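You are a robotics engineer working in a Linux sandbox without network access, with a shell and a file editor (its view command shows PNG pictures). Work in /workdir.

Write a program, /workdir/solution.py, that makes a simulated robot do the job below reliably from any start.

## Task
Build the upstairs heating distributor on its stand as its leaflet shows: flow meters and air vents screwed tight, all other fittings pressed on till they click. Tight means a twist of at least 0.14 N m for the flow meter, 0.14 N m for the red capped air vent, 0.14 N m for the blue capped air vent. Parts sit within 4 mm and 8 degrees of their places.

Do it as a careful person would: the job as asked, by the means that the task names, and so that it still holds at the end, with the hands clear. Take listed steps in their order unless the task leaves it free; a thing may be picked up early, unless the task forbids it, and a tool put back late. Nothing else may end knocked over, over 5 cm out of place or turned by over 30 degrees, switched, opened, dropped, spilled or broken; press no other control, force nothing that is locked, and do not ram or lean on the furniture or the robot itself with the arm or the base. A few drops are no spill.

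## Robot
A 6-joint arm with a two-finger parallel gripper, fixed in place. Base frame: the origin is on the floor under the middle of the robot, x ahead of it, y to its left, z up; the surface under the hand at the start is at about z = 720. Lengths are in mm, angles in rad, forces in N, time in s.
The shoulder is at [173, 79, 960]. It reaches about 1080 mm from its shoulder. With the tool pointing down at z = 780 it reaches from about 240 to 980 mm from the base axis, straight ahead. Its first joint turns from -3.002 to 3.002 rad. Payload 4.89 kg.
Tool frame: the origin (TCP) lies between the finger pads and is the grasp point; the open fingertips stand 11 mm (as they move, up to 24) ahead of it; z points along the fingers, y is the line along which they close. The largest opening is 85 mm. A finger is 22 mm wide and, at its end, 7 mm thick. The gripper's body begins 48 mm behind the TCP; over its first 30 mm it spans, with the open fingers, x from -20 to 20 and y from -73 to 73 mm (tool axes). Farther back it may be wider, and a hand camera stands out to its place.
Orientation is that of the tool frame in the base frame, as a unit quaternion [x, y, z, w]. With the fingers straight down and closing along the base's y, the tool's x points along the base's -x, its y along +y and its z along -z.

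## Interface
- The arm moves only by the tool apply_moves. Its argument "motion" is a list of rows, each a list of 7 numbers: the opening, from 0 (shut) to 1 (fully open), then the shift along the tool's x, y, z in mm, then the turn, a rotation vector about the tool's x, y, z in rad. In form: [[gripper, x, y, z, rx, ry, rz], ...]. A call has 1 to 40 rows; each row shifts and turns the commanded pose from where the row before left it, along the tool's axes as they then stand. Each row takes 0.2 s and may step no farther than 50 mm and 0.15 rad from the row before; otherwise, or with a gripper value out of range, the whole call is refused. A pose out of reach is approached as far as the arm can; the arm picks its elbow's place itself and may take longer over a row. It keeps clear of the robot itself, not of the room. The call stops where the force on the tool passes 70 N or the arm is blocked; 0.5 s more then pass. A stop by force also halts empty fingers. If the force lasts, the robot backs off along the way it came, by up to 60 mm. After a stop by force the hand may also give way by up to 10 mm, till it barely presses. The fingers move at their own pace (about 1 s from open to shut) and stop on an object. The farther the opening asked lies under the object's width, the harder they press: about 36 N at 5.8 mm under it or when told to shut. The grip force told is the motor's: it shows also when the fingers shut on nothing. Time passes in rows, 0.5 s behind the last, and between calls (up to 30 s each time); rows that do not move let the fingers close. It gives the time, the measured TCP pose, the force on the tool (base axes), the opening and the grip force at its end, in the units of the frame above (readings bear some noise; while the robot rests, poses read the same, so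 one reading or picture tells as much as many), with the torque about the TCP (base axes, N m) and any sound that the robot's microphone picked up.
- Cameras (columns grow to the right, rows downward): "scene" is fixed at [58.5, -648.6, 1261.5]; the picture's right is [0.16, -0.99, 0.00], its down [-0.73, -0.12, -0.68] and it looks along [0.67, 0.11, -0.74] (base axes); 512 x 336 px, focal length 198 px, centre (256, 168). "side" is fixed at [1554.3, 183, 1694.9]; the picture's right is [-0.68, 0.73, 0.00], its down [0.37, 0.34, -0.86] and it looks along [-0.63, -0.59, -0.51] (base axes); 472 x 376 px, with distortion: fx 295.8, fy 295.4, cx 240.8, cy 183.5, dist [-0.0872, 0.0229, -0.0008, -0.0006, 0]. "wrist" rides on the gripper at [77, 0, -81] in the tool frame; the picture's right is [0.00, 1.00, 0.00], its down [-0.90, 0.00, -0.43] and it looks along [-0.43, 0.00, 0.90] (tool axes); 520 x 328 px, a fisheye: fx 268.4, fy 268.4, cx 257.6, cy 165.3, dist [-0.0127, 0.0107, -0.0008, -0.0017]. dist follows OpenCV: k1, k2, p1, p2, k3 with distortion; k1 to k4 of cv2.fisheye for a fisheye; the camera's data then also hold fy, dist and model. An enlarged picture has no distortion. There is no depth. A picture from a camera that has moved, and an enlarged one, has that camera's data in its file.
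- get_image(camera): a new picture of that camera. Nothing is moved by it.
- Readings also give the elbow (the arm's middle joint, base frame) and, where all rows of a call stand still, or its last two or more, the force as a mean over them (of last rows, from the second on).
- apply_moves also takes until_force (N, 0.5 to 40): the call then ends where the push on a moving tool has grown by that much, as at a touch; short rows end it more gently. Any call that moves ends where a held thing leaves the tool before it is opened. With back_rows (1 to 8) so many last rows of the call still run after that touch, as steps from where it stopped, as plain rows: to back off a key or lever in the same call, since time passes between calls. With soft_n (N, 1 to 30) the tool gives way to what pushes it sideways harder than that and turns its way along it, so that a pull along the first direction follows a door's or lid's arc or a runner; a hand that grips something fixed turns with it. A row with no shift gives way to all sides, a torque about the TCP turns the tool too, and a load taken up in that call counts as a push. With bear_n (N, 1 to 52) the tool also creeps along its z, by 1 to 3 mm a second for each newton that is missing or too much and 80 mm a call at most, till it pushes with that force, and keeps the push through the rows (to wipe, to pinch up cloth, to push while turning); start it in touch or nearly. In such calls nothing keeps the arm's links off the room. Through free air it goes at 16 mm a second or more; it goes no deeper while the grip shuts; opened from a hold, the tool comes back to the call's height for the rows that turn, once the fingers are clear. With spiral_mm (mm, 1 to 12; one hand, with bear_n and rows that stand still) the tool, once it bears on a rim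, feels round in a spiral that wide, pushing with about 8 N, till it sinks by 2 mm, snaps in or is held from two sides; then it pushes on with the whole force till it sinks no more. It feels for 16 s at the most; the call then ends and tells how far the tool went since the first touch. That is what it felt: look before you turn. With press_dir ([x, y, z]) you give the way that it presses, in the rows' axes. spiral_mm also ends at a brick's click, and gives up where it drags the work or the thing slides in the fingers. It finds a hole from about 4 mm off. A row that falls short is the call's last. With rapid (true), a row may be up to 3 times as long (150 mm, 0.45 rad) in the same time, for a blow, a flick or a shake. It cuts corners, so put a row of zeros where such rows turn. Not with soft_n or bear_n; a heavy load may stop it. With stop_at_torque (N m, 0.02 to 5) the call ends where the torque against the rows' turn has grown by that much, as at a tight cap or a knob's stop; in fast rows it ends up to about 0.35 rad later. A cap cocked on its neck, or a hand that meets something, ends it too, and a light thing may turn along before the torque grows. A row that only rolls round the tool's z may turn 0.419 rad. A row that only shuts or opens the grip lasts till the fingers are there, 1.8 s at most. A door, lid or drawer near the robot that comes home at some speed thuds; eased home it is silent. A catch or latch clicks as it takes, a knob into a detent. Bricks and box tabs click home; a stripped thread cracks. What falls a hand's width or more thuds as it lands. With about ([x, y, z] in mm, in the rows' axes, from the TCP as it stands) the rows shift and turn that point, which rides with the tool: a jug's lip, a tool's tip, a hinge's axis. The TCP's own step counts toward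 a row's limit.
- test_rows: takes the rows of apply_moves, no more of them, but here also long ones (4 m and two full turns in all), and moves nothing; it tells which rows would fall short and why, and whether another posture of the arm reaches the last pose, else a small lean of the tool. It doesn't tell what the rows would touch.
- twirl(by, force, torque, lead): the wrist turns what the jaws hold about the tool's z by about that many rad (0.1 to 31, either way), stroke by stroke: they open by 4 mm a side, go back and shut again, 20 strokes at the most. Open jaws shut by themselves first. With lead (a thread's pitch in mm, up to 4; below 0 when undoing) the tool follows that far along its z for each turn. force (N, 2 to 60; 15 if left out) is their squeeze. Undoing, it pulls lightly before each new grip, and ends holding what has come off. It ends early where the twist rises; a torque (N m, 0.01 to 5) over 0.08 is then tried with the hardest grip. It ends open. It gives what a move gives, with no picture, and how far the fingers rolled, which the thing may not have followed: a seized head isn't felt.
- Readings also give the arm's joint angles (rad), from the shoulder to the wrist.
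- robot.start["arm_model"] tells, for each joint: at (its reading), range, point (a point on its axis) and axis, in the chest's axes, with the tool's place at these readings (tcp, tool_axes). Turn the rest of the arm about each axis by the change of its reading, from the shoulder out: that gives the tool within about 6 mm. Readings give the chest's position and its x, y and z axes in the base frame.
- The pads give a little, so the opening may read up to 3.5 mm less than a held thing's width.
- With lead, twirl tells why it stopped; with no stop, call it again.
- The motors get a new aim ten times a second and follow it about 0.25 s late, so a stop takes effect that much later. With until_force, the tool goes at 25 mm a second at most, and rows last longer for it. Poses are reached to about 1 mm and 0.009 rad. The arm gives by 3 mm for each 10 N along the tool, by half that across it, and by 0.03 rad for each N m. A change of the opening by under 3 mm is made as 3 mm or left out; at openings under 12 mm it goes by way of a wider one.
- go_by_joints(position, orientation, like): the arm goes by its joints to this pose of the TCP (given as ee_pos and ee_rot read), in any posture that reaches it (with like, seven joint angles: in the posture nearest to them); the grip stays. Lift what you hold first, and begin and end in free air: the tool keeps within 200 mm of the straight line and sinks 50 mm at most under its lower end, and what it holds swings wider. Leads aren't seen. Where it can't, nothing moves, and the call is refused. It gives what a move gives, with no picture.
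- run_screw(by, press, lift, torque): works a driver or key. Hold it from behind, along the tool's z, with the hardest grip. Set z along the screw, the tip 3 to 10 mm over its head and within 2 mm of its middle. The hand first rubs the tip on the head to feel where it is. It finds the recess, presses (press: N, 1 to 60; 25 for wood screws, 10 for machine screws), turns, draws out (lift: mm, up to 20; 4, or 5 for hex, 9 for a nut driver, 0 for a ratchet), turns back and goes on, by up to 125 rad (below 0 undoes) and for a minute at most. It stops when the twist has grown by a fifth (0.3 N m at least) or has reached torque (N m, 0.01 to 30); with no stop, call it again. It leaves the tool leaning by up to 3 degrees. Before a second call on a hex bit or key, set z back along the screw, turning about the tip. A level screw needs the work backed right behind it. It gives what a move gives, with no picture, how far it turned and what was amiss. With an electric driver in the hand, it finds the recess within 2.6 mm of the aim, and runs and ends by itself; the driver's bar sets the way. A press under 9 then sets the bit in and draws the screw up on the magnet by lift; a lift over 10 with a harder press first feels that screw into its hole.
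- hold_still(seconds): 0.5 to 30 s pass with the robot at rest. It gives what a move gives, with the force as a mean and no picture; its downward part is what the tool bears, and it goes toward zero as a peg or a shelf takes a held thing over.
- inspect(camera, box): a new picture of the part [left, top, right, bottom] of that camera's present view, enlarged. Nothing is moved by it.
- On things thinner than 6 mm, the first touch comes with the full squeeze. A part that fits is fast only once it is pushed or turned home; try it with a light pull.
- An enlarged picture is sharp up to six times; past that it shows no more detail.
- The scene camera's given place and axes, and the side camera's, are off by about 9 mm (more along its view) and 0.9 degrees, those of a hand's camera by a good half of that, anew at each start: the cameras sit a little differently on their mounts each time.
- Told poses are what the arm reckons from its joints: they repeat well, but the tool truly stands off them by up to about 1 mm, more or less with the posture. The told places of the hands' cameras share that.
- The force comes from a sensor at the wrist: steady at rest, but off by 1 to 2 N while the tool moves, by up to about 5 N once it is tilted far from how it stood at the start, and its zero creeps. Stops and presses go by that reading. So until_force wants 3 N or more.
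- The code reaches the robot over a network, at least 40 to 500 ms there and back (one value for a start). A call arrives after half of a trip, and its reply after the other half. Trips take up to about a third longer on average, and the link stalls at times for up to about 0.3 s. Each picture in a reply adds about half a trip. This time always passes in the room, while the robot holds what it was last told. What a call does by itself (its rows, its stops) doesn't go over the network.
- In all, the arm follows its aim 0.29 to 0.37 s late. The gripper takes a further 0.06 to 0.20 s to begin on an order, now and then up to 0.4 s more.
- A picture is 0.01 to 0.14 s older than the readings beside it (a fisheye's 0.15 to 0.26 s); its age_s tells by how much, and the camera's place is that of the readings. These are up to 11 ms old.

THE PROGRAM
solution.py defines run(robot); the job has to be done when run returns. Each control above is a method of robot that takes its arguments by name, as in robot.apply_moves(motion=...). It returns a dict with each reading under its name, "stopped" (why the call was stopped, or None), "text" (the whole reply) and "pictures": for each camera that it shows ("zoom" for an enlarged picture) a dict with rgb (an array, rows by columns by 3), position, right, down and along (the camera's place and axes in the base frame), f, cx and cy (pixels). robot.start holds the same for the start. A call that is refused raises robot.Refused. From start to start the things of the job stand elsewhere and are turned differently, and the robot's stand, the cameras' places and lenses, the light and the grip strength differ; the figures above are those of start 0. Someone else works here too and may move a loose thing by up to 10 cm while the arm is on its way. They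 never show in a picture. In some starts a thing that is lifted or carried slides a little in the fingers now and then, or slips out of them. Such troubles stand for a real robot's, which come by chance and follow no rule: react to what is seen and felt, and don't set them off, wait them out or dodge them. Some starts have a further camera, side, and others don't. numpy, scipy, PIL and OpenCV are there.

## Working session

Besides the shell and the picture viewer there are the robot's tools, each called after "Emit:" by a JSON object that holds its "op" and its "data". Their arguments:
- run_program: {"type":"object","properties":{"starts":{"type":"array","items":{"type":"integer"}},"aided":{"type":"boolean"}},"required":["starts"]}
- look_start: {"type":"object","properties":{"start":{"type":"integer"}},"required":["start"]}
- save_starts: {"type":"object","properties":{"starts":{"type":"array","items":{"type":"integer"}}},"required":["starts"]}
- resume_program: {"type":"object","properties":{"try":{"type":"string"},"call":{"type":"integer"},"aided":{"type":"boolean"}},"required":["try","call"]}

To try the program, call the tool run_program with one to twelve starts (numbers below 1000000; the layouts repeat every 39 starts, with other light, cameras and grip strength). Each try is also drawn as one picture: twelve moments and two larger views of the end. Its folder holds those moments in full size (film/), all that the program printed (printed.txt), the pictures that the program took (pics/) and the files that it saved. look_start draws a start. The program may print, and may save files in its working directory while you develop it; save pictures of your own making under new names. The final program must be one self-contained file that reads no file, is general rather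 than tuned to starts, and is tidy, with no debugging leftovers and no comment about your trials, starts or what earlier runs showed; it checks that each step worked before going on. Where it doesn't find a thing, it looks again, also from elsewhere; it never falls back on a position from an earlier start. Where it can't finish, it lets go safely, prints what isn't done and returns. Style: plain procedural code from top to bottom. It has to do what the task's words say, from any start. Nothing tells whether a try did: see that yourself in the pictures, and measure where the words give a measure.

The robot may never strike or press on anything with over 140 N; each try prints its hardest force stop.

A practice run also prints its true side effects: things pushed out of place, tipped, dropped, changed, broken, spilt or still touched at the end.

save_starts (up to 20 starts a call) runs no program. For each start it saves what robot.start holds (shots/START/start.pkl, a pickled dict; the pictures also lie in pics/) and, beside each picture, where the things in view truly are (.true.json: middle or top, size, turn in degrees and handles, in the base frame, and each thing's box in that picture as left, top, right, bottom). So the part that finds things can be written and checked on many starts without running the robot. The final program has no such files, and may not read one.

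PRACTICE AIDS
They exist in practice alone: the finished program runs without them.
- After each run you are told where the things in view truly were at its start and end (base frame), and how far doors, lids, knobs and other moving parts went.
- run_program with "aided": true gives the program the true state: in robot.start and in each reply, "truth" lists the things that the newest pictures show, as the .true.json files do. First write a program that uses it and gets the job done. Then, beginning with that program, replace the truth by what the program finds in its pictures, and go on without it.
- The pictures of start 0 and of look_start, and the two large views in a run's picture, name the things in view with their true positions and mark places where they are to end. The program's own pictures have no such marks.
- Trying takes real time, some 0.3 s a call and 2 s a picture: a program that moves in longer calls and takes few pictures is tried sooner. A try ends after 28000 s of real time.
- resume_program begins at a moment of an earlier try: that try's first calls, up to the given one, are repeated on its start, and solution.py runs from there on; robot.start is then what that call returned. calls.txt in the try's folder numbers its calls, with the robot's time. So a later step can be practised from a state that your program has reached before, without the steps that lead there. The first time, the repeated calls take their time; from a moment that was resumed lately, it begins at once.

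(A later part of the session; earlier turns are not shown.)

```bash
cd /workdir && wc -l src/*.py && cat src/e_plan.py
```

```text
  244 src/a_model.py
  192 src/b_space.py
  493 src/c_vision.py
  156 src/d_motion.py
  280 src/e_plan.py
  154 src/f_find.py
  342 src/g_work.py
 1861 total


# ------------------------------------------------------------------------------------------------------ planning

# Where the pads can take each family: the pinch's pose (it closes along its y), its width, the spins about the
# part's axis that it allows, how far the fingertips may go past it, and what it costs. Parts go on by a free one.
ALL_ROUND, BOTH_WAYS = np.arange(24) * 15 * DEG, np.array([0, np.pi])
PINCHES = {
    'bar': [(frame(-35, 0, 16), 32, BOTH_WAYS, (4, 12), 0), (frame(-50, 0, 16, roll=np.pi / 2), 32, BOTH_WAYS, (4,), 3)]
           + [(frame(-50, 0, 16, roll=side * roll * DEG), 44, BOTH_WAYS, (5, 9, 13), 3 + abs(roll - 45) / 5)
              for side in (1, -1) for roll in (37, 45, 51, 57, 63)],
    'clip': [(frame(z=14), 55, BOTH_WAYS, (2, 6, 10), 0), (frame(z=18, yaw=np.pi / 2), 20, BOTH_WAYS, (3, 7), 3)],
    'vent': [(frame(z=25), 30, ALL_ROUND, (2, 6, 12), 0), (frame(z=25, roll=np.pi / 2), 50, BOTH_WAYS, (2, 7), 3)],
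    'meter': [(frame(z=21), 26, ALL_ROUND, (1,), 0), (frame(z=21), 26, ALL_ROUND, (6,), -1),
              (frame(z=29, roll=np.pi / 2), 58, BOTH_WAYS, (2, 7), 3)],
    'actuator': [(frame(z=29), 40, ALL_ROUND, (2, 7, 12), 0),
                 (frame(z=25.75, roll=np.pi / 2), 51.5, BOTH_WAYS, (4, 10), 3)],
    'handle': [(frame(z=15), 54, BOTH_WAYS, (-2, 2, 7), 0), (frame(z=9, yaw=np.pi / 2), 19, BOTH_WAYS, (1, 5), 0),
               (frame(z=8, roll=np.pi / 2), 16, BOTH_WAYS, (2, 6), 3)],
    'dial': [(frame(z=21), 37.5, ALL_ROUND, (2, 8), 0), (frame(z=14, roll=np.pi / 2), 28, BOTH_WAYS, (2, 8), 3)],
}
SCREWED = ('vent', 'meter')
STANDOFF = 60
STROKE = np.arange(-15, 166, 15)        # how far a stroke has pushed a fitting; it starts a little short of it


def access_cost(tools, width, spare):
    """What it costs to come down to each pose with the fingers open by some spare, and to leave again."""
    gaps = clearance(tools, width)
    for height in (0, 15, 35, STANDOFF):
        alive = gaps > -1
        if alive.any():
            gaps[alive] = np.minimum(gaps[alive], clearance(backed_off(tools[alive], height), width + spare))
    lean = np.arccos(-tools[:, 2, 2].clip(-1, 1)) / (45 * DEG)
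    stretch = ramp(span_of(posture_of(tools)), 760, 813)
    cost = 6 * (1 - ramp(gaps, 0, 12)) ** 2 + 25 * (gaps < 1.5) + lean ** 2 + 2 * stretch ** 2 + 3 * shunned(tools)
    return np.where(gaps > -1, cost, np.inf)


def pinches_for(kind, pose):
    """The ways to take a part from above at a pose, whatever lies round it.

    Each has the tool's pose in the part's axes as it comes down, and as it holds. The two differ where a bar that
    is free to roll is met aslant, to spare the arm's reach, and then squares itself between the pads.
    """
    grasps, bar = [], family(kind) == 'bar'
    slant = 20 if rolled(pose) else 10 if pose[2, 3] < TOP + 22 else 0
    for pinch, width, spins, depths, extra in PINCHES[family(kind)]:
        leans = np.arange(-slant, slant + 1, 5) * DEG if bar and width == 32 else [0]
        swings = BOTH_WAYS if bar and extra else np.arange(-24, 24) * 7.5 * DEG     # straight between a bar's ports
        spin, swing, depth, lean = (a.ravel() for a in np.meshgrid(spins, swings, depths, leans))
        pads = pinch @ frame(yaw=spin) if bar else frame(yaw=spin) @ pinch
        hand = frame(pitch=swing) @ DOWN @ frame(z=depth - finger_reach(width))
        poses, holds = pads @ frame(roll=lean) @ hand, pads @ hand
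        tools = pose @ poses
        tilt = abs(tools[:, 2, 1])
        costs = extra + .25 * (max(depths) - depth) + 25 * tilt ** 2 + 10 * abs(lean) + 30 * lean ** 2
        usable = (tools[:, 2, 2] < -np.cos(65 * DEG)) & (tilt < (.72 if bar else .55))
        grasps += [SimpleNamespace(pose=poses[i], held=holds[i], width=width, across=width + 30 * abs(lean[i]),
                                   free=not extra, swing=abs(swing[i]), cost=costs[i]) for i in np.flatnonzero(usable)]
    return grasps


def grasps_of(part):
    """The ways to take a part where it is, the cheapest first; none if it lies under something."""
    points = placed(part.pose, (load_points(part.kind) + MIDDLE[part.kind] / 4) / 1.25)
    if family(part.kind) != 'bar' and S.heights[cells_of(points)].max() > points[:, 2].max() - TOP + 15:
        return []
    grasps = pinches_for(part.kind, part.pose)
    for width in {grasp.across for grasp in grasps}:
        alike = [grasp for grasp in grasps if grasp.across == width]
        tools = part.pose @ np.array([grasp.pose for grasp in alike])
        for grasp, wide, narrow in zip(alike, access_cost(tools, width, 16), access_cost(tools, width, 9) + 1.5):
            grasp.cost, grasp.spare = grasp.cost + min(wide, narrow), 16 if wide < narrow else 9
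    return sorted((grasp for grasp in grasps if grasp.cost < np.inf), key=lambda grasp: grasp.cost)


def free_spots(part):
    """Places of bare table with room round them, near a part and the stand, and what each costs."""
    site = gap_to(height_map(planned_solids(SEATS)) > 0) < 20
    points, gap = S.grid[::4, ::4], gap_to(~S.bare | site | (S.heights > 0))[::4, ::4]
    reach = distance_out(points)
    cost = (norm(points - middle(part), axis=-1) / 250 + norm(points - S.stand[:3, 3], axis=-1) / 400
            + 8 * (1 - ramp(gap, 20, 80)) ** 2 + ((reach - 780).clip(0) / 60) ** 2 + ((480 - reach).clip(0) / 60) ** 2)
    cost[gap < 32] = np.inf
    spots = []
    while len(spots) < 16 and cost.min() < np.inf:
        spot = points.reshape(-1, 3)[cost.argmin()]
        spots.append((*spot[:2], cost.min()))
        cost[norm(points - spot, axis=-1) < 55] = np.inf
    return np.reshape(spots, (-1, 3))


def onward_cost(kind, goals):
    """What it costs at each of several poses, alike but for place and turn, to take a part for its next move."""
    upright = resting(kind, 0, 0, 0, 0)
    most = 1 if goals[0, 2, 2] > .9 else 61
    grasps = [grasp for grasp in pinches_for(kind, goals[0]) if grasp.free and grasp.swing < most * DEG
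              and off_table(np.array([goals[0], upright]) @ grasp.pose, grasp.width + 12).all()]
    grasps = sorted(grasps, key=lambda grasp: grasp.cost)[:16]
    costs = [access_cost(goals @ grasp.pose, grasp.width, 12) + (grasp.swing / (45 * DEG)) ** 2 for grasp in grasps]
    return np.min(costs + [np.full(len(goals), 40.)], 0)


def cheapest(part, grasps, goals, goal_costs, final):
    """The cheapest move of a part to one of the goals by one of the grasps, or None."""
    best = None
    for grasp in grasps:
        bound = best.cost if best else np.inf
        tools = goals @ grasp.held
        hopeful = np.flatnonzero((grasp.cost + goal_costs < bound) & (tools[:, 2, 2] < -np.cos(65 * DEG)))
        if len(hopeful):
            rolls = abs(posture_of(tools[hopeful])[:, 5] - posture_of(part.pose @ grasp.pose)[5])
            costs = grasp.cost + goal_costs[hopeful] + access_cost(tools[hopeful], grasp.width, 9) + .15 * rolls
            if costs.min() < bound:
                goal = goals[hopeful[costs.argmin()]]
                best = SimpleNamespace(part=part, grasp=grasp, goal=goal, cost=costs.min(), final=final)
    return best


def plan_righting(bar, grasps):
    """The move that brings a rolled bar nearer to upright, or None.

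    It is put on the rests so that it sinks upright. Failing that, it is leant on their stops or propped in a free
    cradle, to be taken anew across its corners. A stance is its axis' y and z, its roll, and the roll it settles at.
    """
    on_rests = [(0, 16 + roll / 6, roll, 0) for roll in (0, 10, 20, 28, 35)] + [(-20, 22, 55, 63), (-20, 22, 65, 67)]
    stances = [*product(S.rests, on_rests), *product(map(seat_pose, STEPS[0]), [(0, 36, 45, 47), (0, 36, 52, 47)])]
    side, taken, goals, costs = np.sign(bar.pose[2, 1]), height_map(known_solids(bar)[len(STAND):]), [], []
    for (support, (y, z, *rolls)), half in product(stances, BOTH_WAYS):
        axis = support @ frame(yaw=half) @ frame(0, side * y, z)
        put, settled = axis @ frame(roll=side * DEG * np.array(rolls)) @ frame(z=-16)
        under = cells_of(placed(put, load_points(bar.kind)))
        if taken[under].max() < support[2, 3] - TOP and S.clutter[under].max() <= 25:
            across = [grasp for grasp in pinches_for(bar.kind, settled) if grasp.width == 44]
            onward = access_cost(settled @ [grasp.pose for grasp in across], 44, 9) + [grasp.cost for grasp in across]
            goals.append(put)
            costs.append(rolls[0] / 7 + (25 + min(*onward, 50) if rolled(settled) else 10))
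    return cheapest(bar, grasps, np.reshape(goals, (-1, 4, 4)), np.array(costs), False)


def plan(part, seat=None):
    """A part's next move: onto a seat if it stands upright, else to a free spot, nearer to upright if possible."""
    map_room(part)
    kind, grasps, upright = family(part.kind), grasps_of(part), part.pose[2, 2] > .9
    if seat is not None and (upright or kind == 'bar'):
        spins = {'bar': [0], 'dial': [0], 'clip': BOTH_WAYS, 'handle': BOTH_WAYS}.get(kind, ALL_ROUND)
        most = 1 if kind in SCREWED else 46 if kind == 'bar' else 16
        fitting = [grasp for grasp in grasps if grasp.free and grasp.swing < most * DEG]
        move = cheapest(part, fitting, seat @ frame(yaw=spins), np.zeros(len(spins)), True)
        if move:
            return move
    if kind == 'bar':
        return plan_righting(part, grasps) if rolled(part.pose) else None
    spots = free_spots(part)
    if not len(spots) or not grasps:
        return None
    x, y, cost = np.repeat(spots, 12, 0).T
    yaw = np.tile(ALL_ROUND[::2], len(spots))
    options = [(resting(part.kind, x, y, yaw, 0), 10)]
    if part.pose[2, 2] < -.7:
        options = [(resting(part.kind, x, y, yaw, pitch), 20) for pitch in (np.pi / 2, -np.pi / 2)]
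    if not upright:
        level = placed(part.pose, CORNERS[part.kind])[:, 2].min()
        options.append((frame(x, y, TOP, yaw) @ frame(*-middle(part)[:2], -level) @ part.pose, 28))
    moves = []
    for goals, extra in options:
        if not moves or min(move.cost for move in moves) > extra + cost.min():
            moves += filter(None, [cheapest(part, grasps, goals, extra + cost + onward_cost(part.kind, goals), False)])
    return min(moves, key=lambda move: move.cost, default=None)


def hemmed_in(part):
    """Whether a loose fitting will be hard to take once all that comes before its turn is on the stand."""
    turn = max(index for index, seat in enumerate(SEATS) if seat[0] == part.kind)
    planned = planned_solids(SEATS[:turn])
    if family(part.kind) == 'bar' or gap_to(height_map(planned) > 0)[cells_of(middle(part))] > 80:
        return False
    map_room(part, planned=planned)
    return not any(grasp.cost < (8 if part.pose[2, 2] > .9 else 5) for grasp in grasps_of(part))


def lies_far(part):
    """Whether a loose fitting lies farther off than the hand reaches when it points straight down."""
    return family(part.kind) != 'bar' and distance_out(middle(part)) > 925


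def plan_fetching(part):
    """The move that fetches a far fitting by hand, or None if the arm gets no good hold of it."""
    move = plan(part)
    return move if move and move.grasp.cost < 12 else None


def courses_of(part):
    """The ways to push a fitting: where it goes, where the pushing face looks, and how unsure that is.

    What lies on its round side rolls away from an oblique face: it goes about along its axis, or the way it rolls.
    """
    x, y, z = part.pose[:3, 2]
    if abs(z) > .7 or family(part.kind) in ('clip', 'handle'):
        return np.c_[ALL_ROUND, ALL_ROUND, 0 * ALL_ROUND]
    ways = [(veer, skew, (veer / 20) ** 2 + (skew / 9) ** 2) for veer in (0, 25, -25) for skew in range(-12, 13, 6)]
    ways += [(90, 90 + skew, (skew / 25) ** 2) for skew in range(-54, 55, 18)]
    return np.array([(np.arctan2(y, x) + half + course * DEG, np.arctan2(y, x) + half + facing * DEG, doubt)
                     for half in BOTH_WAYS for course, facing, doubt in ways])


def best_stroke(part, starts, ways, costs, width, load=None):
    """The best of several strokes that push a fitting. Each has a start, a way and a cost for each length."""
    centre = middle(part)
    core = centre + .6 * np.r_[[np.zeros(3)], placed(part.pose, CORNERS[part.kind][::5]) - centre]
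    core[:, 2] = core[:, 2].clip(level_under([centre])[0] + 8)
    best = SimpleNamespace(cost=np.inf)
    gaps = np.where(within_reach(posture_of(starts)) & (costs.min(1) < 60), 15., -99)
    for length, cost in zip(STROKE, costs.T):
        alive = np.flatnonzero(gaps > 1.5)
        if not len(alive):
            break
        tools, moved = frame(*((length - STROKE[0]) * ways[alive]).T) @ starts[alive], core + length * ways[alive, None]
        for poses in (tools, backed_off(tools, STANDOFF)):
            gaps[alive] = np.minimum(gaps[alive], clearance(poses, width, load))
        if length >= 30:
            room = np.minimum(room_at(moved).min(1), gap_to(~S.table)[cells_of(moved[:, 0])] - 10)
            gaps[alive[room < 3]] = -99
            totals = (cost[alive] + 6 * (1 - ramp(gaps[alive], 0, 12)) ** 2 + 8 * (1 - ramp(room, 5, 38)) ** 2
                      + 3 * shunned(starts[alive]) + length / 50 + np.where(gaps[alive] > 1.5, 0, np.inf))
            if totals.min() < best.cost:
                index = alive[totals.argmin()]
                best = SimpleNamespace(cost=totals.min(), start=starts[index], way=ways[index], length=length)
    return best


def finger_stroke(part):
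    """The best way to push a fitting with the shut fingertips to where it can be taken."""
    courses, centre = courses_of(part), middle(part)
    course, _, doubt = courses[abs(courses[:, 0] - courses[:, 1]) < 15 * DEG].T
    ways = frame(yaw=course)[:, :3, 0]
    behind = centre + ways * (((placed(part.pose, CORNERS[part.kind]) - centre) @ ways.T).min(0)[:, None] - 22)
    leans = [(0, 0), *product(np.arange(8) * np.pi / 4, (15 * DEG, 32 * DEG))]
    options = list(product(leans, np.arange(4) * np.pi / 2, (4, 15)))
    toward, lean, turn, height = np.array([(*lean, turn, height) for lean, turn, height in options]).T
    tips = frame(0, 0, height + 11 * np.sin(lean), toward, lean) @ frame(yaw=turn - toward)
    hands = tips @ DOWN @ frame(z=-finger_reach(0))
    starts = (frame(*behind[:, :2].T, level_under([centre])[0], course)[:, None] @ hands).reshape(-1, 4, 4)
    map_room()
    blocked = np.min([clearance(backed_off(starts, lift), 0) for lift in (0, 20, STANDOFF)], 0) < 1.5
    map_room(part)
    ends = frame(*(ways[:, None] * STROKE[:, None]).reshape(-1, 3).T) @ part.pose
    onward = onward_cost(part.kind, ends).reshape(len(ways), 1, -1)
    costs = (onward + doubt[:, None, None] + (4 * lean ** 2 + height / 5)[:, None]).reshape(len(starts), -1)
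    costs[blocked] = np.inf
    return best_stroke(part, starts, np.repeat(ways, len(hands), 0), costs, 0)


def bar_stroke(part, hold):
    """The best way to draw a fitting nearer with the side of a held bar, whose far end dips down behind it."""
    centre, corners, courses = middle(part), placed(part.pose, CORNERS[part.kind]), courses_of(part)
    courses = courses[np.cos(courses[:, 0] - np.arctan2(*(SHOULDER - centre)[1::-1])) > .25]
    options = product(courses, (1, -1), (-242, 174), np.array([6, 11, 16, 22]) * DEG, np.array([0, 10, 20, 30]) * DEG)
    course, facing, doubt, side, end, dip, lean = np.array([(*first, *rest) for first, *rest in options]).T
    ways, depths = frame(yaw=course)[:, :3, 0], frame(yaw=facing)[:, :3, 0] @ corners.T
    weights = np.exp(depths.min(1, keepdims=True) - depths)
    contact = weights @ corners[:, :2] / weights.sum(1, keepdims=True)
    gap = 12 + (corners[:, 2].max() - TOP) * np.tan(lean)
    tip = frame(*contact.T, TOP, facing - side * np.pi / 2) @ frame(40 - 65 * dip, -side * gap, 3, 0, dip, -side * lean)
    bar = tip @ frame(y=-16 * side) @ frame(yaw=np.pi * (end < 0)) @ frame(-end)
    too_far = (distance_out(centre + ways[:, None] * STROKE[:, None]) - 945).clip(0)
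    costs = (40 * dip ** 2 + 12 * lean ** 2 + doubt)[:, None] + too_far / 5
    return best_stroke(part, bar @ inv(hold), ways, costs, 32, placed(hold, load_points('return bar')))


def plan_raking(bar, part):
    """The best way to take a bar out of its cradles to draw a fitting nearer with it, or None."""
    map_room(bar)
    grasps = {(grasp.held[0, 2].round(2), grasp.held[1, 1].round()): grasp for grasp in grasps_of(bar)[::-1]
              if grasp.swing < 46 * DEG and grasp.cost < 8}
    map_room(bar, part)
    moves = [SimpleNamespace(part=bar, grasp=grasp, cost=grasp.cost + bar_stroke(part, inv(grasp.held)).cost)
             for grasp in grasps.values()]
    return min((move for move in moves if move.cost < np.inf), key=lambda move: move.cost, default=None)
```

```bash
cd /workdir && cat src/a_model.py src/b_space.py
```

```text
"""Builds the upstairs heating distributor on its stand, in the order of its leaflet.

The wrist camera surveys the table, finds the stand, the bars and the fittings and maps what stands in the way.
A fitting that lies on its side is first stood up on a free spot. It is then taken from above and pressed on
till it clicks, or screwed on till it is tight. What lies out of reach is raked in with the return bar, what is
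hemmed in is pushed clear, and what is dropped or moved is looked for again.

Lengths are in mm; poses are 4 x 4 matrices in the base frame.
"""
import time
from itertools import combinations, product
from types import SimpleNamespace

import cv2
import numpy as np
from scipy.optimize import least_squares
from scipy.spatial.transform import Rotation

S = SimpleNamespace()       # the robot, its last readings and all that is known about the table
TOP = 720.                  # height of the table
UP = np.array([0., 0., 1.])
DEG = np.pi / 180
inv = np.linalg.inv
norm = np.linalg.norm


# ---------------------------------------------------------------------------------------------- poses and shapes

def frame(x=0., y=0., z=0., yaw=0., pitch=0., roll=0.):
    """A pose, or an array of poses if the arguments are arrays."""
    x, y, z, yaw, pitch, roll = np.broadcast_arrays(x, y, z, yaw, pitch, roll)
    turns = Rotation.from_euler('ZYX', np.stack([yaw, pitch, roll], -1).reshape(-1, 3))
    pose = np.zeros(x.shape + (4, 4))
    pose[..., :3, :3] = turns.as_matrix().reshape(x.shape + (3, 3))
    pose[..., :, 3] = np.stack([x, y, z, np.ones(x.shape)], -1)
    return pose


def placed(pose, points):
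    """Points given in a pose's own axes, brought into the axes that the pose is given in."""
    return np.asarray(points, float) @ np.swapaxes(pose[..., :3, :3], -1, -2) + pose[..., None, :3, 3]


def unit(vector):
    return vector / norm(vector, axis=-1, keepdims=True)


def ramp(value, low, high):
    return np.clip((value - low) / (high - low), 0, 1)


def turn_between(a, b):
    return Rotation.from_matrix(a[:3, :3].T @ b[:3, :3]).as_rotvec()


# A shape is a list of convex solids, each one given as its corners and its paint.
GREEN, RED, BLUE, BRASS, WHITE, GREY, BLACK, ANY = range(8)


def block(xs, ys, zs, paint):
    return np.array(list(product(xs, ys, zs)), float), paint


def drum(radius, zs, paint, x=0.):
    rim = np.arange(24) * 15 * DEG
    return np.array([(x + radius * np.cos(a), radius * np.sin(a), z) for z in zs for a in rim]), paint


def rod(xs, radius, sides, turn):
    """A brass prism along a bar's axis."""
    rim = np.arange(sides) * 2 * np.pi / sides + turn
    return np.array([(x, radius * np.cos(a), 16 + radius * np.sin(a)) for x in xs for a in rim]), BRASS


def stand_shape():
    shape = [block((-180, 180), (-80, 80), (0, 12), BRASS),
             block((-35, 35), (4.75, 19.25), (12, 12.3), RED), block((-35, 35), (-78.25, -63.75), (12, 12.3), BLUE),
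             block((-177, -133), (-66, -52), (12, 12.3), WHITE)]
    for side in (-1, 1):
        shape += [block((103 * side, 129 * side), (-75, 75), (12, 15), ANY),
                  block((105 * side, 125 * side), (-67.5, -22.5), (15, 57), ANY),
                  block((105 * side, 125 * side), (22.5, 67.5), (15, 89), ANY)]
    return shape


def bar_shape(paint, stud):
    """A bar. Its first eight solids are the rings and studs of its ports."""
    shape = [drum(13, (32, 34), paint, x) for x in PORTS] + [drum(stud, (34, 46), BRASS, x) for x in PORTS]
    shape += [block((-125, 125), (-16, 16), (0, 32), ANY)]
    shape += [rod(xs, 17.3, 8, np.pi / 8) for xs in ((-242, -139), (139, 174))]
    shape += [rod(xs, 20.5, 6, 0) for xs in ((-139, -126), (126, 139))]
    return shape + [drum(6, (32, 46), BRASS, x) for x in (VENT_X, DIAL_X, HANDLE_X)]


def bar_as_seen(kind):
    """A bar's shape with the outlets under it and the stripes on its sides."""
    return (SHAPES[kind] + [drum(9, (-12, 0), BRASS, x) for x in PORTS]
            + [block((-92.5, 92.5), (16 * side, 16.3 * side), (10.5, 21.5), SHAPES[kind][0][1]) for side in (-1, 1)])


def vent_shape(paint):
    return [drum(13, (0, 13.5), BRASS), drum(15, (13.5, 31), BRASS), drum(15, (31, 39), paint),
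            drum(14.5, (39, 43), BRASS), drum(7.5, (43, 50), paint)]


def dial_shape(paint):
    return [drum(12, (0, 14), ANY), drum(18.75, (14, 27.5), paint), drum(17, (27.5, 28), WHITE)]


def handle_shape(paint):
    wing = ((11, 3), (27, 8.4), (27, 22.2), (22, 24), (11, 16))
    wings = [(np.array([(x, y * side, z) for x in (-4.5, 4.5) for y, z in wing]), paint) for side in (-1, 1)]
    return [block((-9.5, 9.5), (-11, 11), (0, 16), paint)] + wings


# The stand's x runs from the valve ends to the vents, its y from the return bar to the flow bar. A bar's origin
# is under the middle of its tube. A fitting's origin is the middle of its foot, and its z is up once it is on;
# a dial's x runs along its needle.
PORTS, VENT_X, DIAL_X, HANDLE_X = (-75, -25, 25, 75), 157, -156, -210
STAND = stand_shape()
SHAPES = {
    'flow bar': bar_shape(RED, 6.2),
    'return bar': bar_shape(BLUE, 7.5),
    'clip': [block((-10, 10), (-27.5, 27.5), (17, 23), BLACK), block((-10, 10), (-27.5, -23), (0, 17), BLACK),
             block((-10, 10), (23, 27.5), (0, 17), BLACK)],
    'red vent': vent_shape(RED),
    'blue vent': vent_shape(BLUE),
    'meter': [drum(12.5, (0, 13.5), BRASS), drum(13, (13.5, 30), RED), drum(7, (30, 58), ANY)],
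    'actuator': [drum(19.5, (0, 13.5), GREY), drum(20, (13.5, 47), WHITE), drum(18, (47, 49), WHITE),
                 drum(6.5, (49, 51.5), BLUE), drum(19.5, (0, .2), WHITE), drum(8, (0, .1), ANY)],
    'red handle': handle_shape(RED),
    'blue handle': handle_shape(BLUE),
    'red dial': dial_shape(RED),
    'blue dial': dial_shape(BLUE),
}
CORNERS = {kind: np.vstack([corners for corners, _ in shape]) for kind, shape in SHAPES.items()}
MIDDLE = {kind: (corners.min(0) + corners.max(0)) / 2 for kind, corners in CORNERS.items()}

# The leaflet's steps. Each seat is: what goes there, on which bar (or on the stand), and its pose there.
STEPS = [
    [('flow bar', None, frame(0, 45, 62)), ('return bar', None, frame(0, -45, 29.5))],
    [('clip', bar, frame(x, 0, 16.5)) for bar in ('return bar', 'flow bar') for x in (-114.3, 114.3)],
    [('blue vent', 'return bar', frame(VENT_X, 0, 34)), ('red vent', 'flow bar', frame(VENT_X, 0, 34))]
    + [('meter', 'flow bar', frame(x, 0, 34)) for x in PORTS],
    [('actuator', 'return bar', frame(x, 0, 34)) for x in PORTS],
    [('blue handle', 'return bar', frame(HANDLE_X, 0, 34, np.pi / 2)),
     ('red handle', 'flow bar', frame(HANDLE_X, 0, 34, np.pi / 2)),
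     ('blue dial', 'return bar', frame(DIAL_X, 0, 34, 131 * DEG)),
     ('red dial', 'flow bar', frame(DIAL_X, 0, 34, 131 * DEG))],
]
SEATS = [seat for step in STEPS for seat in step]


def family(kind):
    return kind.split()[-1]


def resting(kind, x, y, yaw, pitch, level=TOP):
    """The pose of a part that rests on a level with its middle over x, y, pitched about its own y."""
    pose = frame(yaw=yaw, pitch=pitch)
    pose[..., :3, 3] -= placed(pose, [MIDDLE[kind]])[..., 0, :]
    pose[..., 0, 3] += x
    pose[..., 1, 3] += y
    pose[..., 2, 3] += level - placed(pose, CORNERS[kind])[..., 2].min(-1)
    return pose


def levelled(pose):
    """The level pose at the same place whose x has the same heading."""
    return frame(*pose[:3, 3], np.arctan2(pose[1, 0], pose[0, 0]))


def rolled(pose):
    """Whether a bar at this pose has rolled over."""
    return pose[2, 2] < .92


def middle(part):
    return placed(part.pose, [MIDDLE[part.kind]])[0]


def distance_out(points):
    """How far each point is from the arm's first axis."""
    return norm((points - SHOULDER)[..., :2], axis=-1)


def level_under(points):
    """The height of the table, or of the stand's board, under each point."""
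    return TOP + 12 * (abs(placed(inv(S.stand), points)[..., :2]) < (180, 80)).all(-1)


def loose_parts():
    return [part for part in S.parts if not part.fitted and part.pose is not None]


def seat_pose(seat):
    """Where a seat is, by the measured pose of its bar once that lies on the stand."""
    _, carrier, pose = seat
    for bar, (_, _, on_stand) in zip(S.parts, STEPS[0]):
        if bar.kind == carrier:
            return (bar.pose if bar.fitted else S.stand @ on_stand) @ pose
    return S.stand @ pose


def is_filled(seat):
    return any(part.fitted and norm((part.pose - seat_pose(seat))[:3, 3]) < 10 for part in S.parts)


def solids_of(shape, pose):
    return [(placed(pose, corners), paint) for corners, paint in shape]


def top_of(solid):
    return solid[0][:, 2].max()


def known_solids(*but):
    """The stand and the parts whose places are known, but for some, in the base frame."""
    solids = solids_of(STAND, S.stand)
    for part in S.parts:
        if part.pose is not None and not any(part is other for other in (S.held, *but)):
            solids += solids_of(SHAPES[part.kind], part.pose)
    return solids


def planned_solids(seats):
    return [solid for seat in seats for solid in solids_of(SHAPES[seat[0]], seat_pose(seat))]


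def finger_reach(width):
    """How far the fingertips stand ahead of the TCP at an opening."""
    return np.sqrt(57.5 ** 2 - (width / 2 - 5.5) ** 2) - 33


def hand_shape(width):
    """What the wrist camera sees of the hand, in the tool's axes."""
    tip, pad = finger_reach(width), width / 2
    shape = [block((-21, 21), (-38, 38), (-62, -48), ANY), drum(39, (-100, -60), ANY)]
    for side in (-1, 1):
        shape += [block((-11.5, 11.5), (side * pad, side * (pad + 9)), (tip - 38, tip), ANY),
                  block((-14, 14), (side * pad, side * (pad + 33)), (tip - 60, tip - 36), ANY),
                  (np.array([(x, side * y, z) for x in (-21, 21) for y, z in
                             ((pad, tip - 38), (pad + 15, tip - 40), (35, -64), (8, -64))]), ANY)]
    return shape


# ------------------------------------------------------------------------------------------- arm and free space

SHOULDER = np.array([60., 0., 960.])
UPPER_ARM, FOREARM, WRIST_ASIDE, WRIST_AHEAD, HAND = 425, 392, 134, 100, 242
DOWN = frame(pitch=np.pi)
LENS = frame(77, 0, -81.5, np.pi / 2, 0, -25.476 * DEG)     # the wrist camera in the tool's axes
CELL = 2.5
HEADINGS = (-1.83, 1.3)                                     # beyond these the arm meets the robot's own mast
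LEVELS = np.r_[0:300:4, 300:420:10]
LEVEL_AT = np.searchsorted(LEVELS, np.arange(420), 'right') - 1


def posture_of(tool):
    """The arm's heading, the reach and rise of the forearm's end, and the wrist's pitch, tilt and roll."""
    x, y, z = np.moveaxis(tool[..., :3, 3] - HAND * tool[..., :3, 2] - SHOULDER, -1, 0)
    reach = np.sqrt(np.maximum(x ** 2 + y ** 2 - WRIST_ASIDE ** 2, 1))
    heading = np.arctan2(y, x) - np.arctan2(WRIST_ASIDE, reach)
    turn = inv(frame(yaw=heading)) @ tool
    pitch, tilt = np.arctan2(-turn[..., 0, 2], -turn[..., 2, 2]), np.arcsin(turn[..., 1, 2].clip(-1, 1))
    roll = np.arctan2(turn[..., 1, 0], turn[..., 1, 1])
    reach, rise = reach - WRIST_AHEAD * np.cos(pitch), z + WRIST_AHEAD * np.sin(pitch)
    return np.stack([heading, reach, rise, pitch, tilt, roll], -1)


def tool_at(posture):
    heading, reach, rise, pitch, tilt, roll = np.moveaxis(posture, -1, 0)
    return (frame(*SHOULDER, heading) @ frame(reach, WRIST_ASIDE, rise, 0, pitch) @ frame(WRIST_AHEAD, roll=tilt)
            @ DOWN @ frame(z=HAND, yaw=roll))


def span_of(posture):
    return np.hypot(posture[..., 1], posture[..., 2])


def within_reach(posture):
    """Whether the arm can take a posture without meeting its own column, which is wider low down."""
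    clear = posture[..., 1] > np.interp(posture[..., 2], (-120, 0, 150, 250), (400, 250, 250, 150))
    return (clear & (span_of(posture) < 813) & (abs(posture[..., 3:5]) < 68 * DEG).all(-1)
            & (posture[..., 0] == posture[..., 0].clip(*HEADINGS)) & (abs(posture[..., 5]) < 2.95))


def arm_balls(posture):
    """Balls that cover the links from the upper arm to the wrist: their middles and radii."""
    heading, reach, rise = np.moveaxis(posture[..., :3], -1, 0)
    span = span_of(posture).clip(100, UPPER_ARM + FOREARM)
    slope = np.arctan2(rise, reach) + np.arccos((span ** 2 + UPPER_ARM ** 2 - FOREARM ** 2) / (2 * span * UPPER_ARM))
    elbow = UPPER_ARM * np.stack([np.cos(slope), 0 * slope, np.sin(slope)], -1)[..., None, :]
    wrist = np.stack([reach, 0 * reach, rise], -1)[..., None, :]
    aside, share = np.array([0, 1., 0]), np.linspace(0, 1, 13)[:, None]
    middles = [elbow * (.4 + .6 * share) + 138 * aside, elbow * share[11:] + 138 * aside, elbow + 70 * aside,
               elbow + 1.07 * (wrist - elbow) * share + 7 * aside, wrist + 170 * share[3::3] * aside]
    radii = np.repeat([58, 90, 70, 66, 50], [13, 2, 1, 13, 4])
    return placed(frame(*SHOULDER, heading), np.concatenate(middles, -2)), radii


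def hand_balls(width):
    """Balls that cover the hand at an opening, in the tool's axes. The first eight are the fingertips' corners."""
    tip, pad = finger_reach(width), width / 2
    finger = [(10.5, pad + y, tip - .5, 0) for y in (.5, 6.5)]
    finger += [(x, pad + 4, tip - z, 4) for x in (2.5, 7) for z in (4, 12, 20, 28)]
    finger += [(5, pad + 7, tip - 37, 9), (6, pad + 24, tip - 49, 10.5), (12, pad + 4, tip - 48, 9), (11, 12, -58, 10),
               (11, 30, -58, 10), (4, 49 + width / 12, -58, 16), (4, 46 + width / 12, -78, 16)]
    body = [(27 * np.cos(a), 27 * np.sin(a), -72, 13) for a in np.arange(8) * np.pi / 4]
    body += [(0, 0, -z, 42) for z in (102, 135, 170)] + [(0, 0, -205, 48), (0, 0, -HAND, 52), (0, 0, -280, 48)]
    body += [(85, 0, -88, 26), (55, 0, -97, 20), (-42, 0, -67, 15), (-42, 0, -93, 15)]
    return np.array([(x * i, y * j, z, r) for x, y, z, r in finger for i in (-1, 1) for j in (-1, 1)] + body)


def load_points(kind):
    """Points round a part, in its own axes."""
    low, high = CORNERS[kind].min(0), CORNERS[kind].max(0)
    return np.array(list(product(*[np.linspace(a, b, int((b - a) / 18) + 2) for a, b in zip(low, high)])))


def lay_grid():
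    """Lays the maps' grid over the table, round the stand."""
    S.map_pose = S.stand @ frame(-650, -450)
    x, y = np.meshgrid(np.arange(0, 1400, CELL), np.arange(0, 950, CELL))
    S.grid = placed(S.map_pose, np.dstack([x, y, 0 * x]))
    S.clutter, S.leaflets, S.heights = np.zeros(x.shape, np.float32), np.zeros(x.shape, np.float32), None


def on_map(points):
    return (points[..., :2] - S.map_pose[:2, 3]) @ S.map_pose[:2, :2] / CELL


def cells_of(points):
    """Row and column of the maps under each point."""
    cells = np.rint(on_map(points)).astype(int)
    return cells[..., 1].clip(0, S.grid.shape[0] - 1), cells[..., 0].clip(0, S.grid.shape[1] - 1)


def fill(image, points, value):
    hull = cv2.convexHull(np.round(np.clip(points, -9000, 9000) * 16).astype(np.int32))
    cv2.fillConvexPoly(image, hull, value, cv2.LINE_8, 4)


def height_map(solids):
    heights = np.zeros_like(S.clutter)
    for corners, _ in sorted(solids, key=top_of):
        fill(heights, on_map(corners), corners[:, 2].max() - TOP)
    return heights


def gap_to(mask):
    """Each cell's distance from a mask."""
    return CELL * cv2.distanceTransform((~mask).astype(np.uint8), cv2.DIST_L2, 5).clip(0, 400)


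def map_room(*but, planned=()):
    """Works out, level by level, how far each point over the table is from all that stands on it, but some parts."""
    heights = np.max([S.clutter, S.leaflets, height_map([*known_solids(*but), *planned])], 0)
    if np.array_equal(heights, S.heights):
        return
    S.heights, S.room = heights, np.zeros((len(LEVELS),) + heights.shape, np.uint8)
    aside, top = np.full(heights.shape, 999, np.float32), np.zeros_like(heights)
    for index, level in enumerate(LEVELS):
        beside = gap_to(heights > level)
        below = np.sqrt(aside ** 2 + (level - top).clip(0) ** 2)
        aside, top = np.where(beside <= below, beside, aside), np.where(beside <= below, level + np.float32(2), top)
        S.room[index] = np.minimum(2 * np.minimum(beside, below), 255)


def room_at(points):
    height = points[..., 2] - TOP
    room = S.room[(LEVEL_AT[height.clip(0, 419).astype(int)],) + cells_of(points)] / 2
    return np.maximum(room, height - S.heights.max())


def off_table(tools, width):
    """Whether the hand stays off the table at each pose; the fingertips may come closest."""
    hand = hand_balls(width)
    heights = placed(tools, hand[:, :3])[..., 2] - TOP - hand[:, 3]
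    return (heights.min(-1) > 2.5) & (heights[..., 40:].min(-1) > 6)


def clearance(tools, width, load=None):
    """How far the arm, the hand and a load stay from all else at each pose; -99 where the arm can't be."""
    posture, hand = posture_of(tools), hand_balls(width)
    links, radii = arm_balls(posture)
    middles = placed(tools, hand[:, :3])
    own_column = distance_out(middles) - hand[:, 3] - 230
    gaps = [room_at(links) - radii, links[..., 2] - TOP - radii - 10, own_column,
            room_at(middles) - hand[:, 3], (middles[..., 2] - TOP - hand[:, 3])[..., 40:]]
    if load is not None:
        gaps.append(room_at(placed(tools, load)))
    return np.where(within_reach(posture) & off_table(tools, width), np.concatenate(gaps, -1).min(-1), -99)


def shunned(tools):
    """For each pose, how many setbacks there were at about that place with the tool turned about like that."""
    return sum((norm((tools - pose)[:, :2, 3], axis=1) < 30) & (norm((tools - pose)[:, :3, :3], axis=(1, 2)) < .45)
               for pose in S.setbacks)


def in_steps(postures, shift, turn):
    """Tool poses along a chain of postures, in steps no longer than the given shift and turn."""
    poses = []
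    for a, b in zip(postures, postures[1:]):
        probe = tool_at(np.linspace(a, b, 13))
        shifts = norm(np.diff(probe[:, :3, 3], axis=0), axis=1)
        turns = Rotation.from_matrix((inv(probe[:-1]) @ probe[1:])[:, :3, :3]).magnitude()
        count = int(12 * max(shifts.max() / shift, turns.max() / turn)) + 1
        poses.append(tool_at(np.linspace(a, b, count + 1)[1:]))
    return np.concatenate(poses)


def route(start, goal, width, load):
    """The lowest chain of postures from one pose to another that keeps well clear of everything, or None."""
    ends = posture_of(np.array([start, goal]))
    best, chosen = -np.inf, None
    for lift in (None, 0, 30, 60, 100, 150, 210, 280, 360):
        chain = ends
        if lift is not None:
            raised = ends.copy()
            raised[:, 2] = min(ends[:, 2].max() + lift, 520)
            raised[:, 1] = np.minimum(raised[:, 1], np.sqrt(808 ** 2 - raised[:, 2] ** 2))
            chain = np.array([ends[0], *raised, ends[1]])
        poses = np.concatenate([[start], in_steps(chain, 12, .07)])
        gaps = clearance(poses, width, load)
        lowest = placed(poses, hand_balls(width)[:8, :3] if load is None else load)[..., 2].min(-1) - TOP
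        gaps = np.minimum(gaps, lowest - 12)
        away = [norm(poses[:, :3, 3] - poses[end, :3, 3], axis=1) for end in (0, -1)]
        wanted = np.minimum(18, np.minimum(gaps[0] + away[0] / 5, gaps[-1] + away[1] / 5) - 3)
        least = np.clip(min(gaps[0], gaps[-1]) - 2, -3, 3)
        if (gaps - wanted).min() > best and (gaps > np.minimum(wanted, least)).all():
            best, chosen = (gaps - wanted).min(), chain
        if best >= 0:
            break
    return chosen
```

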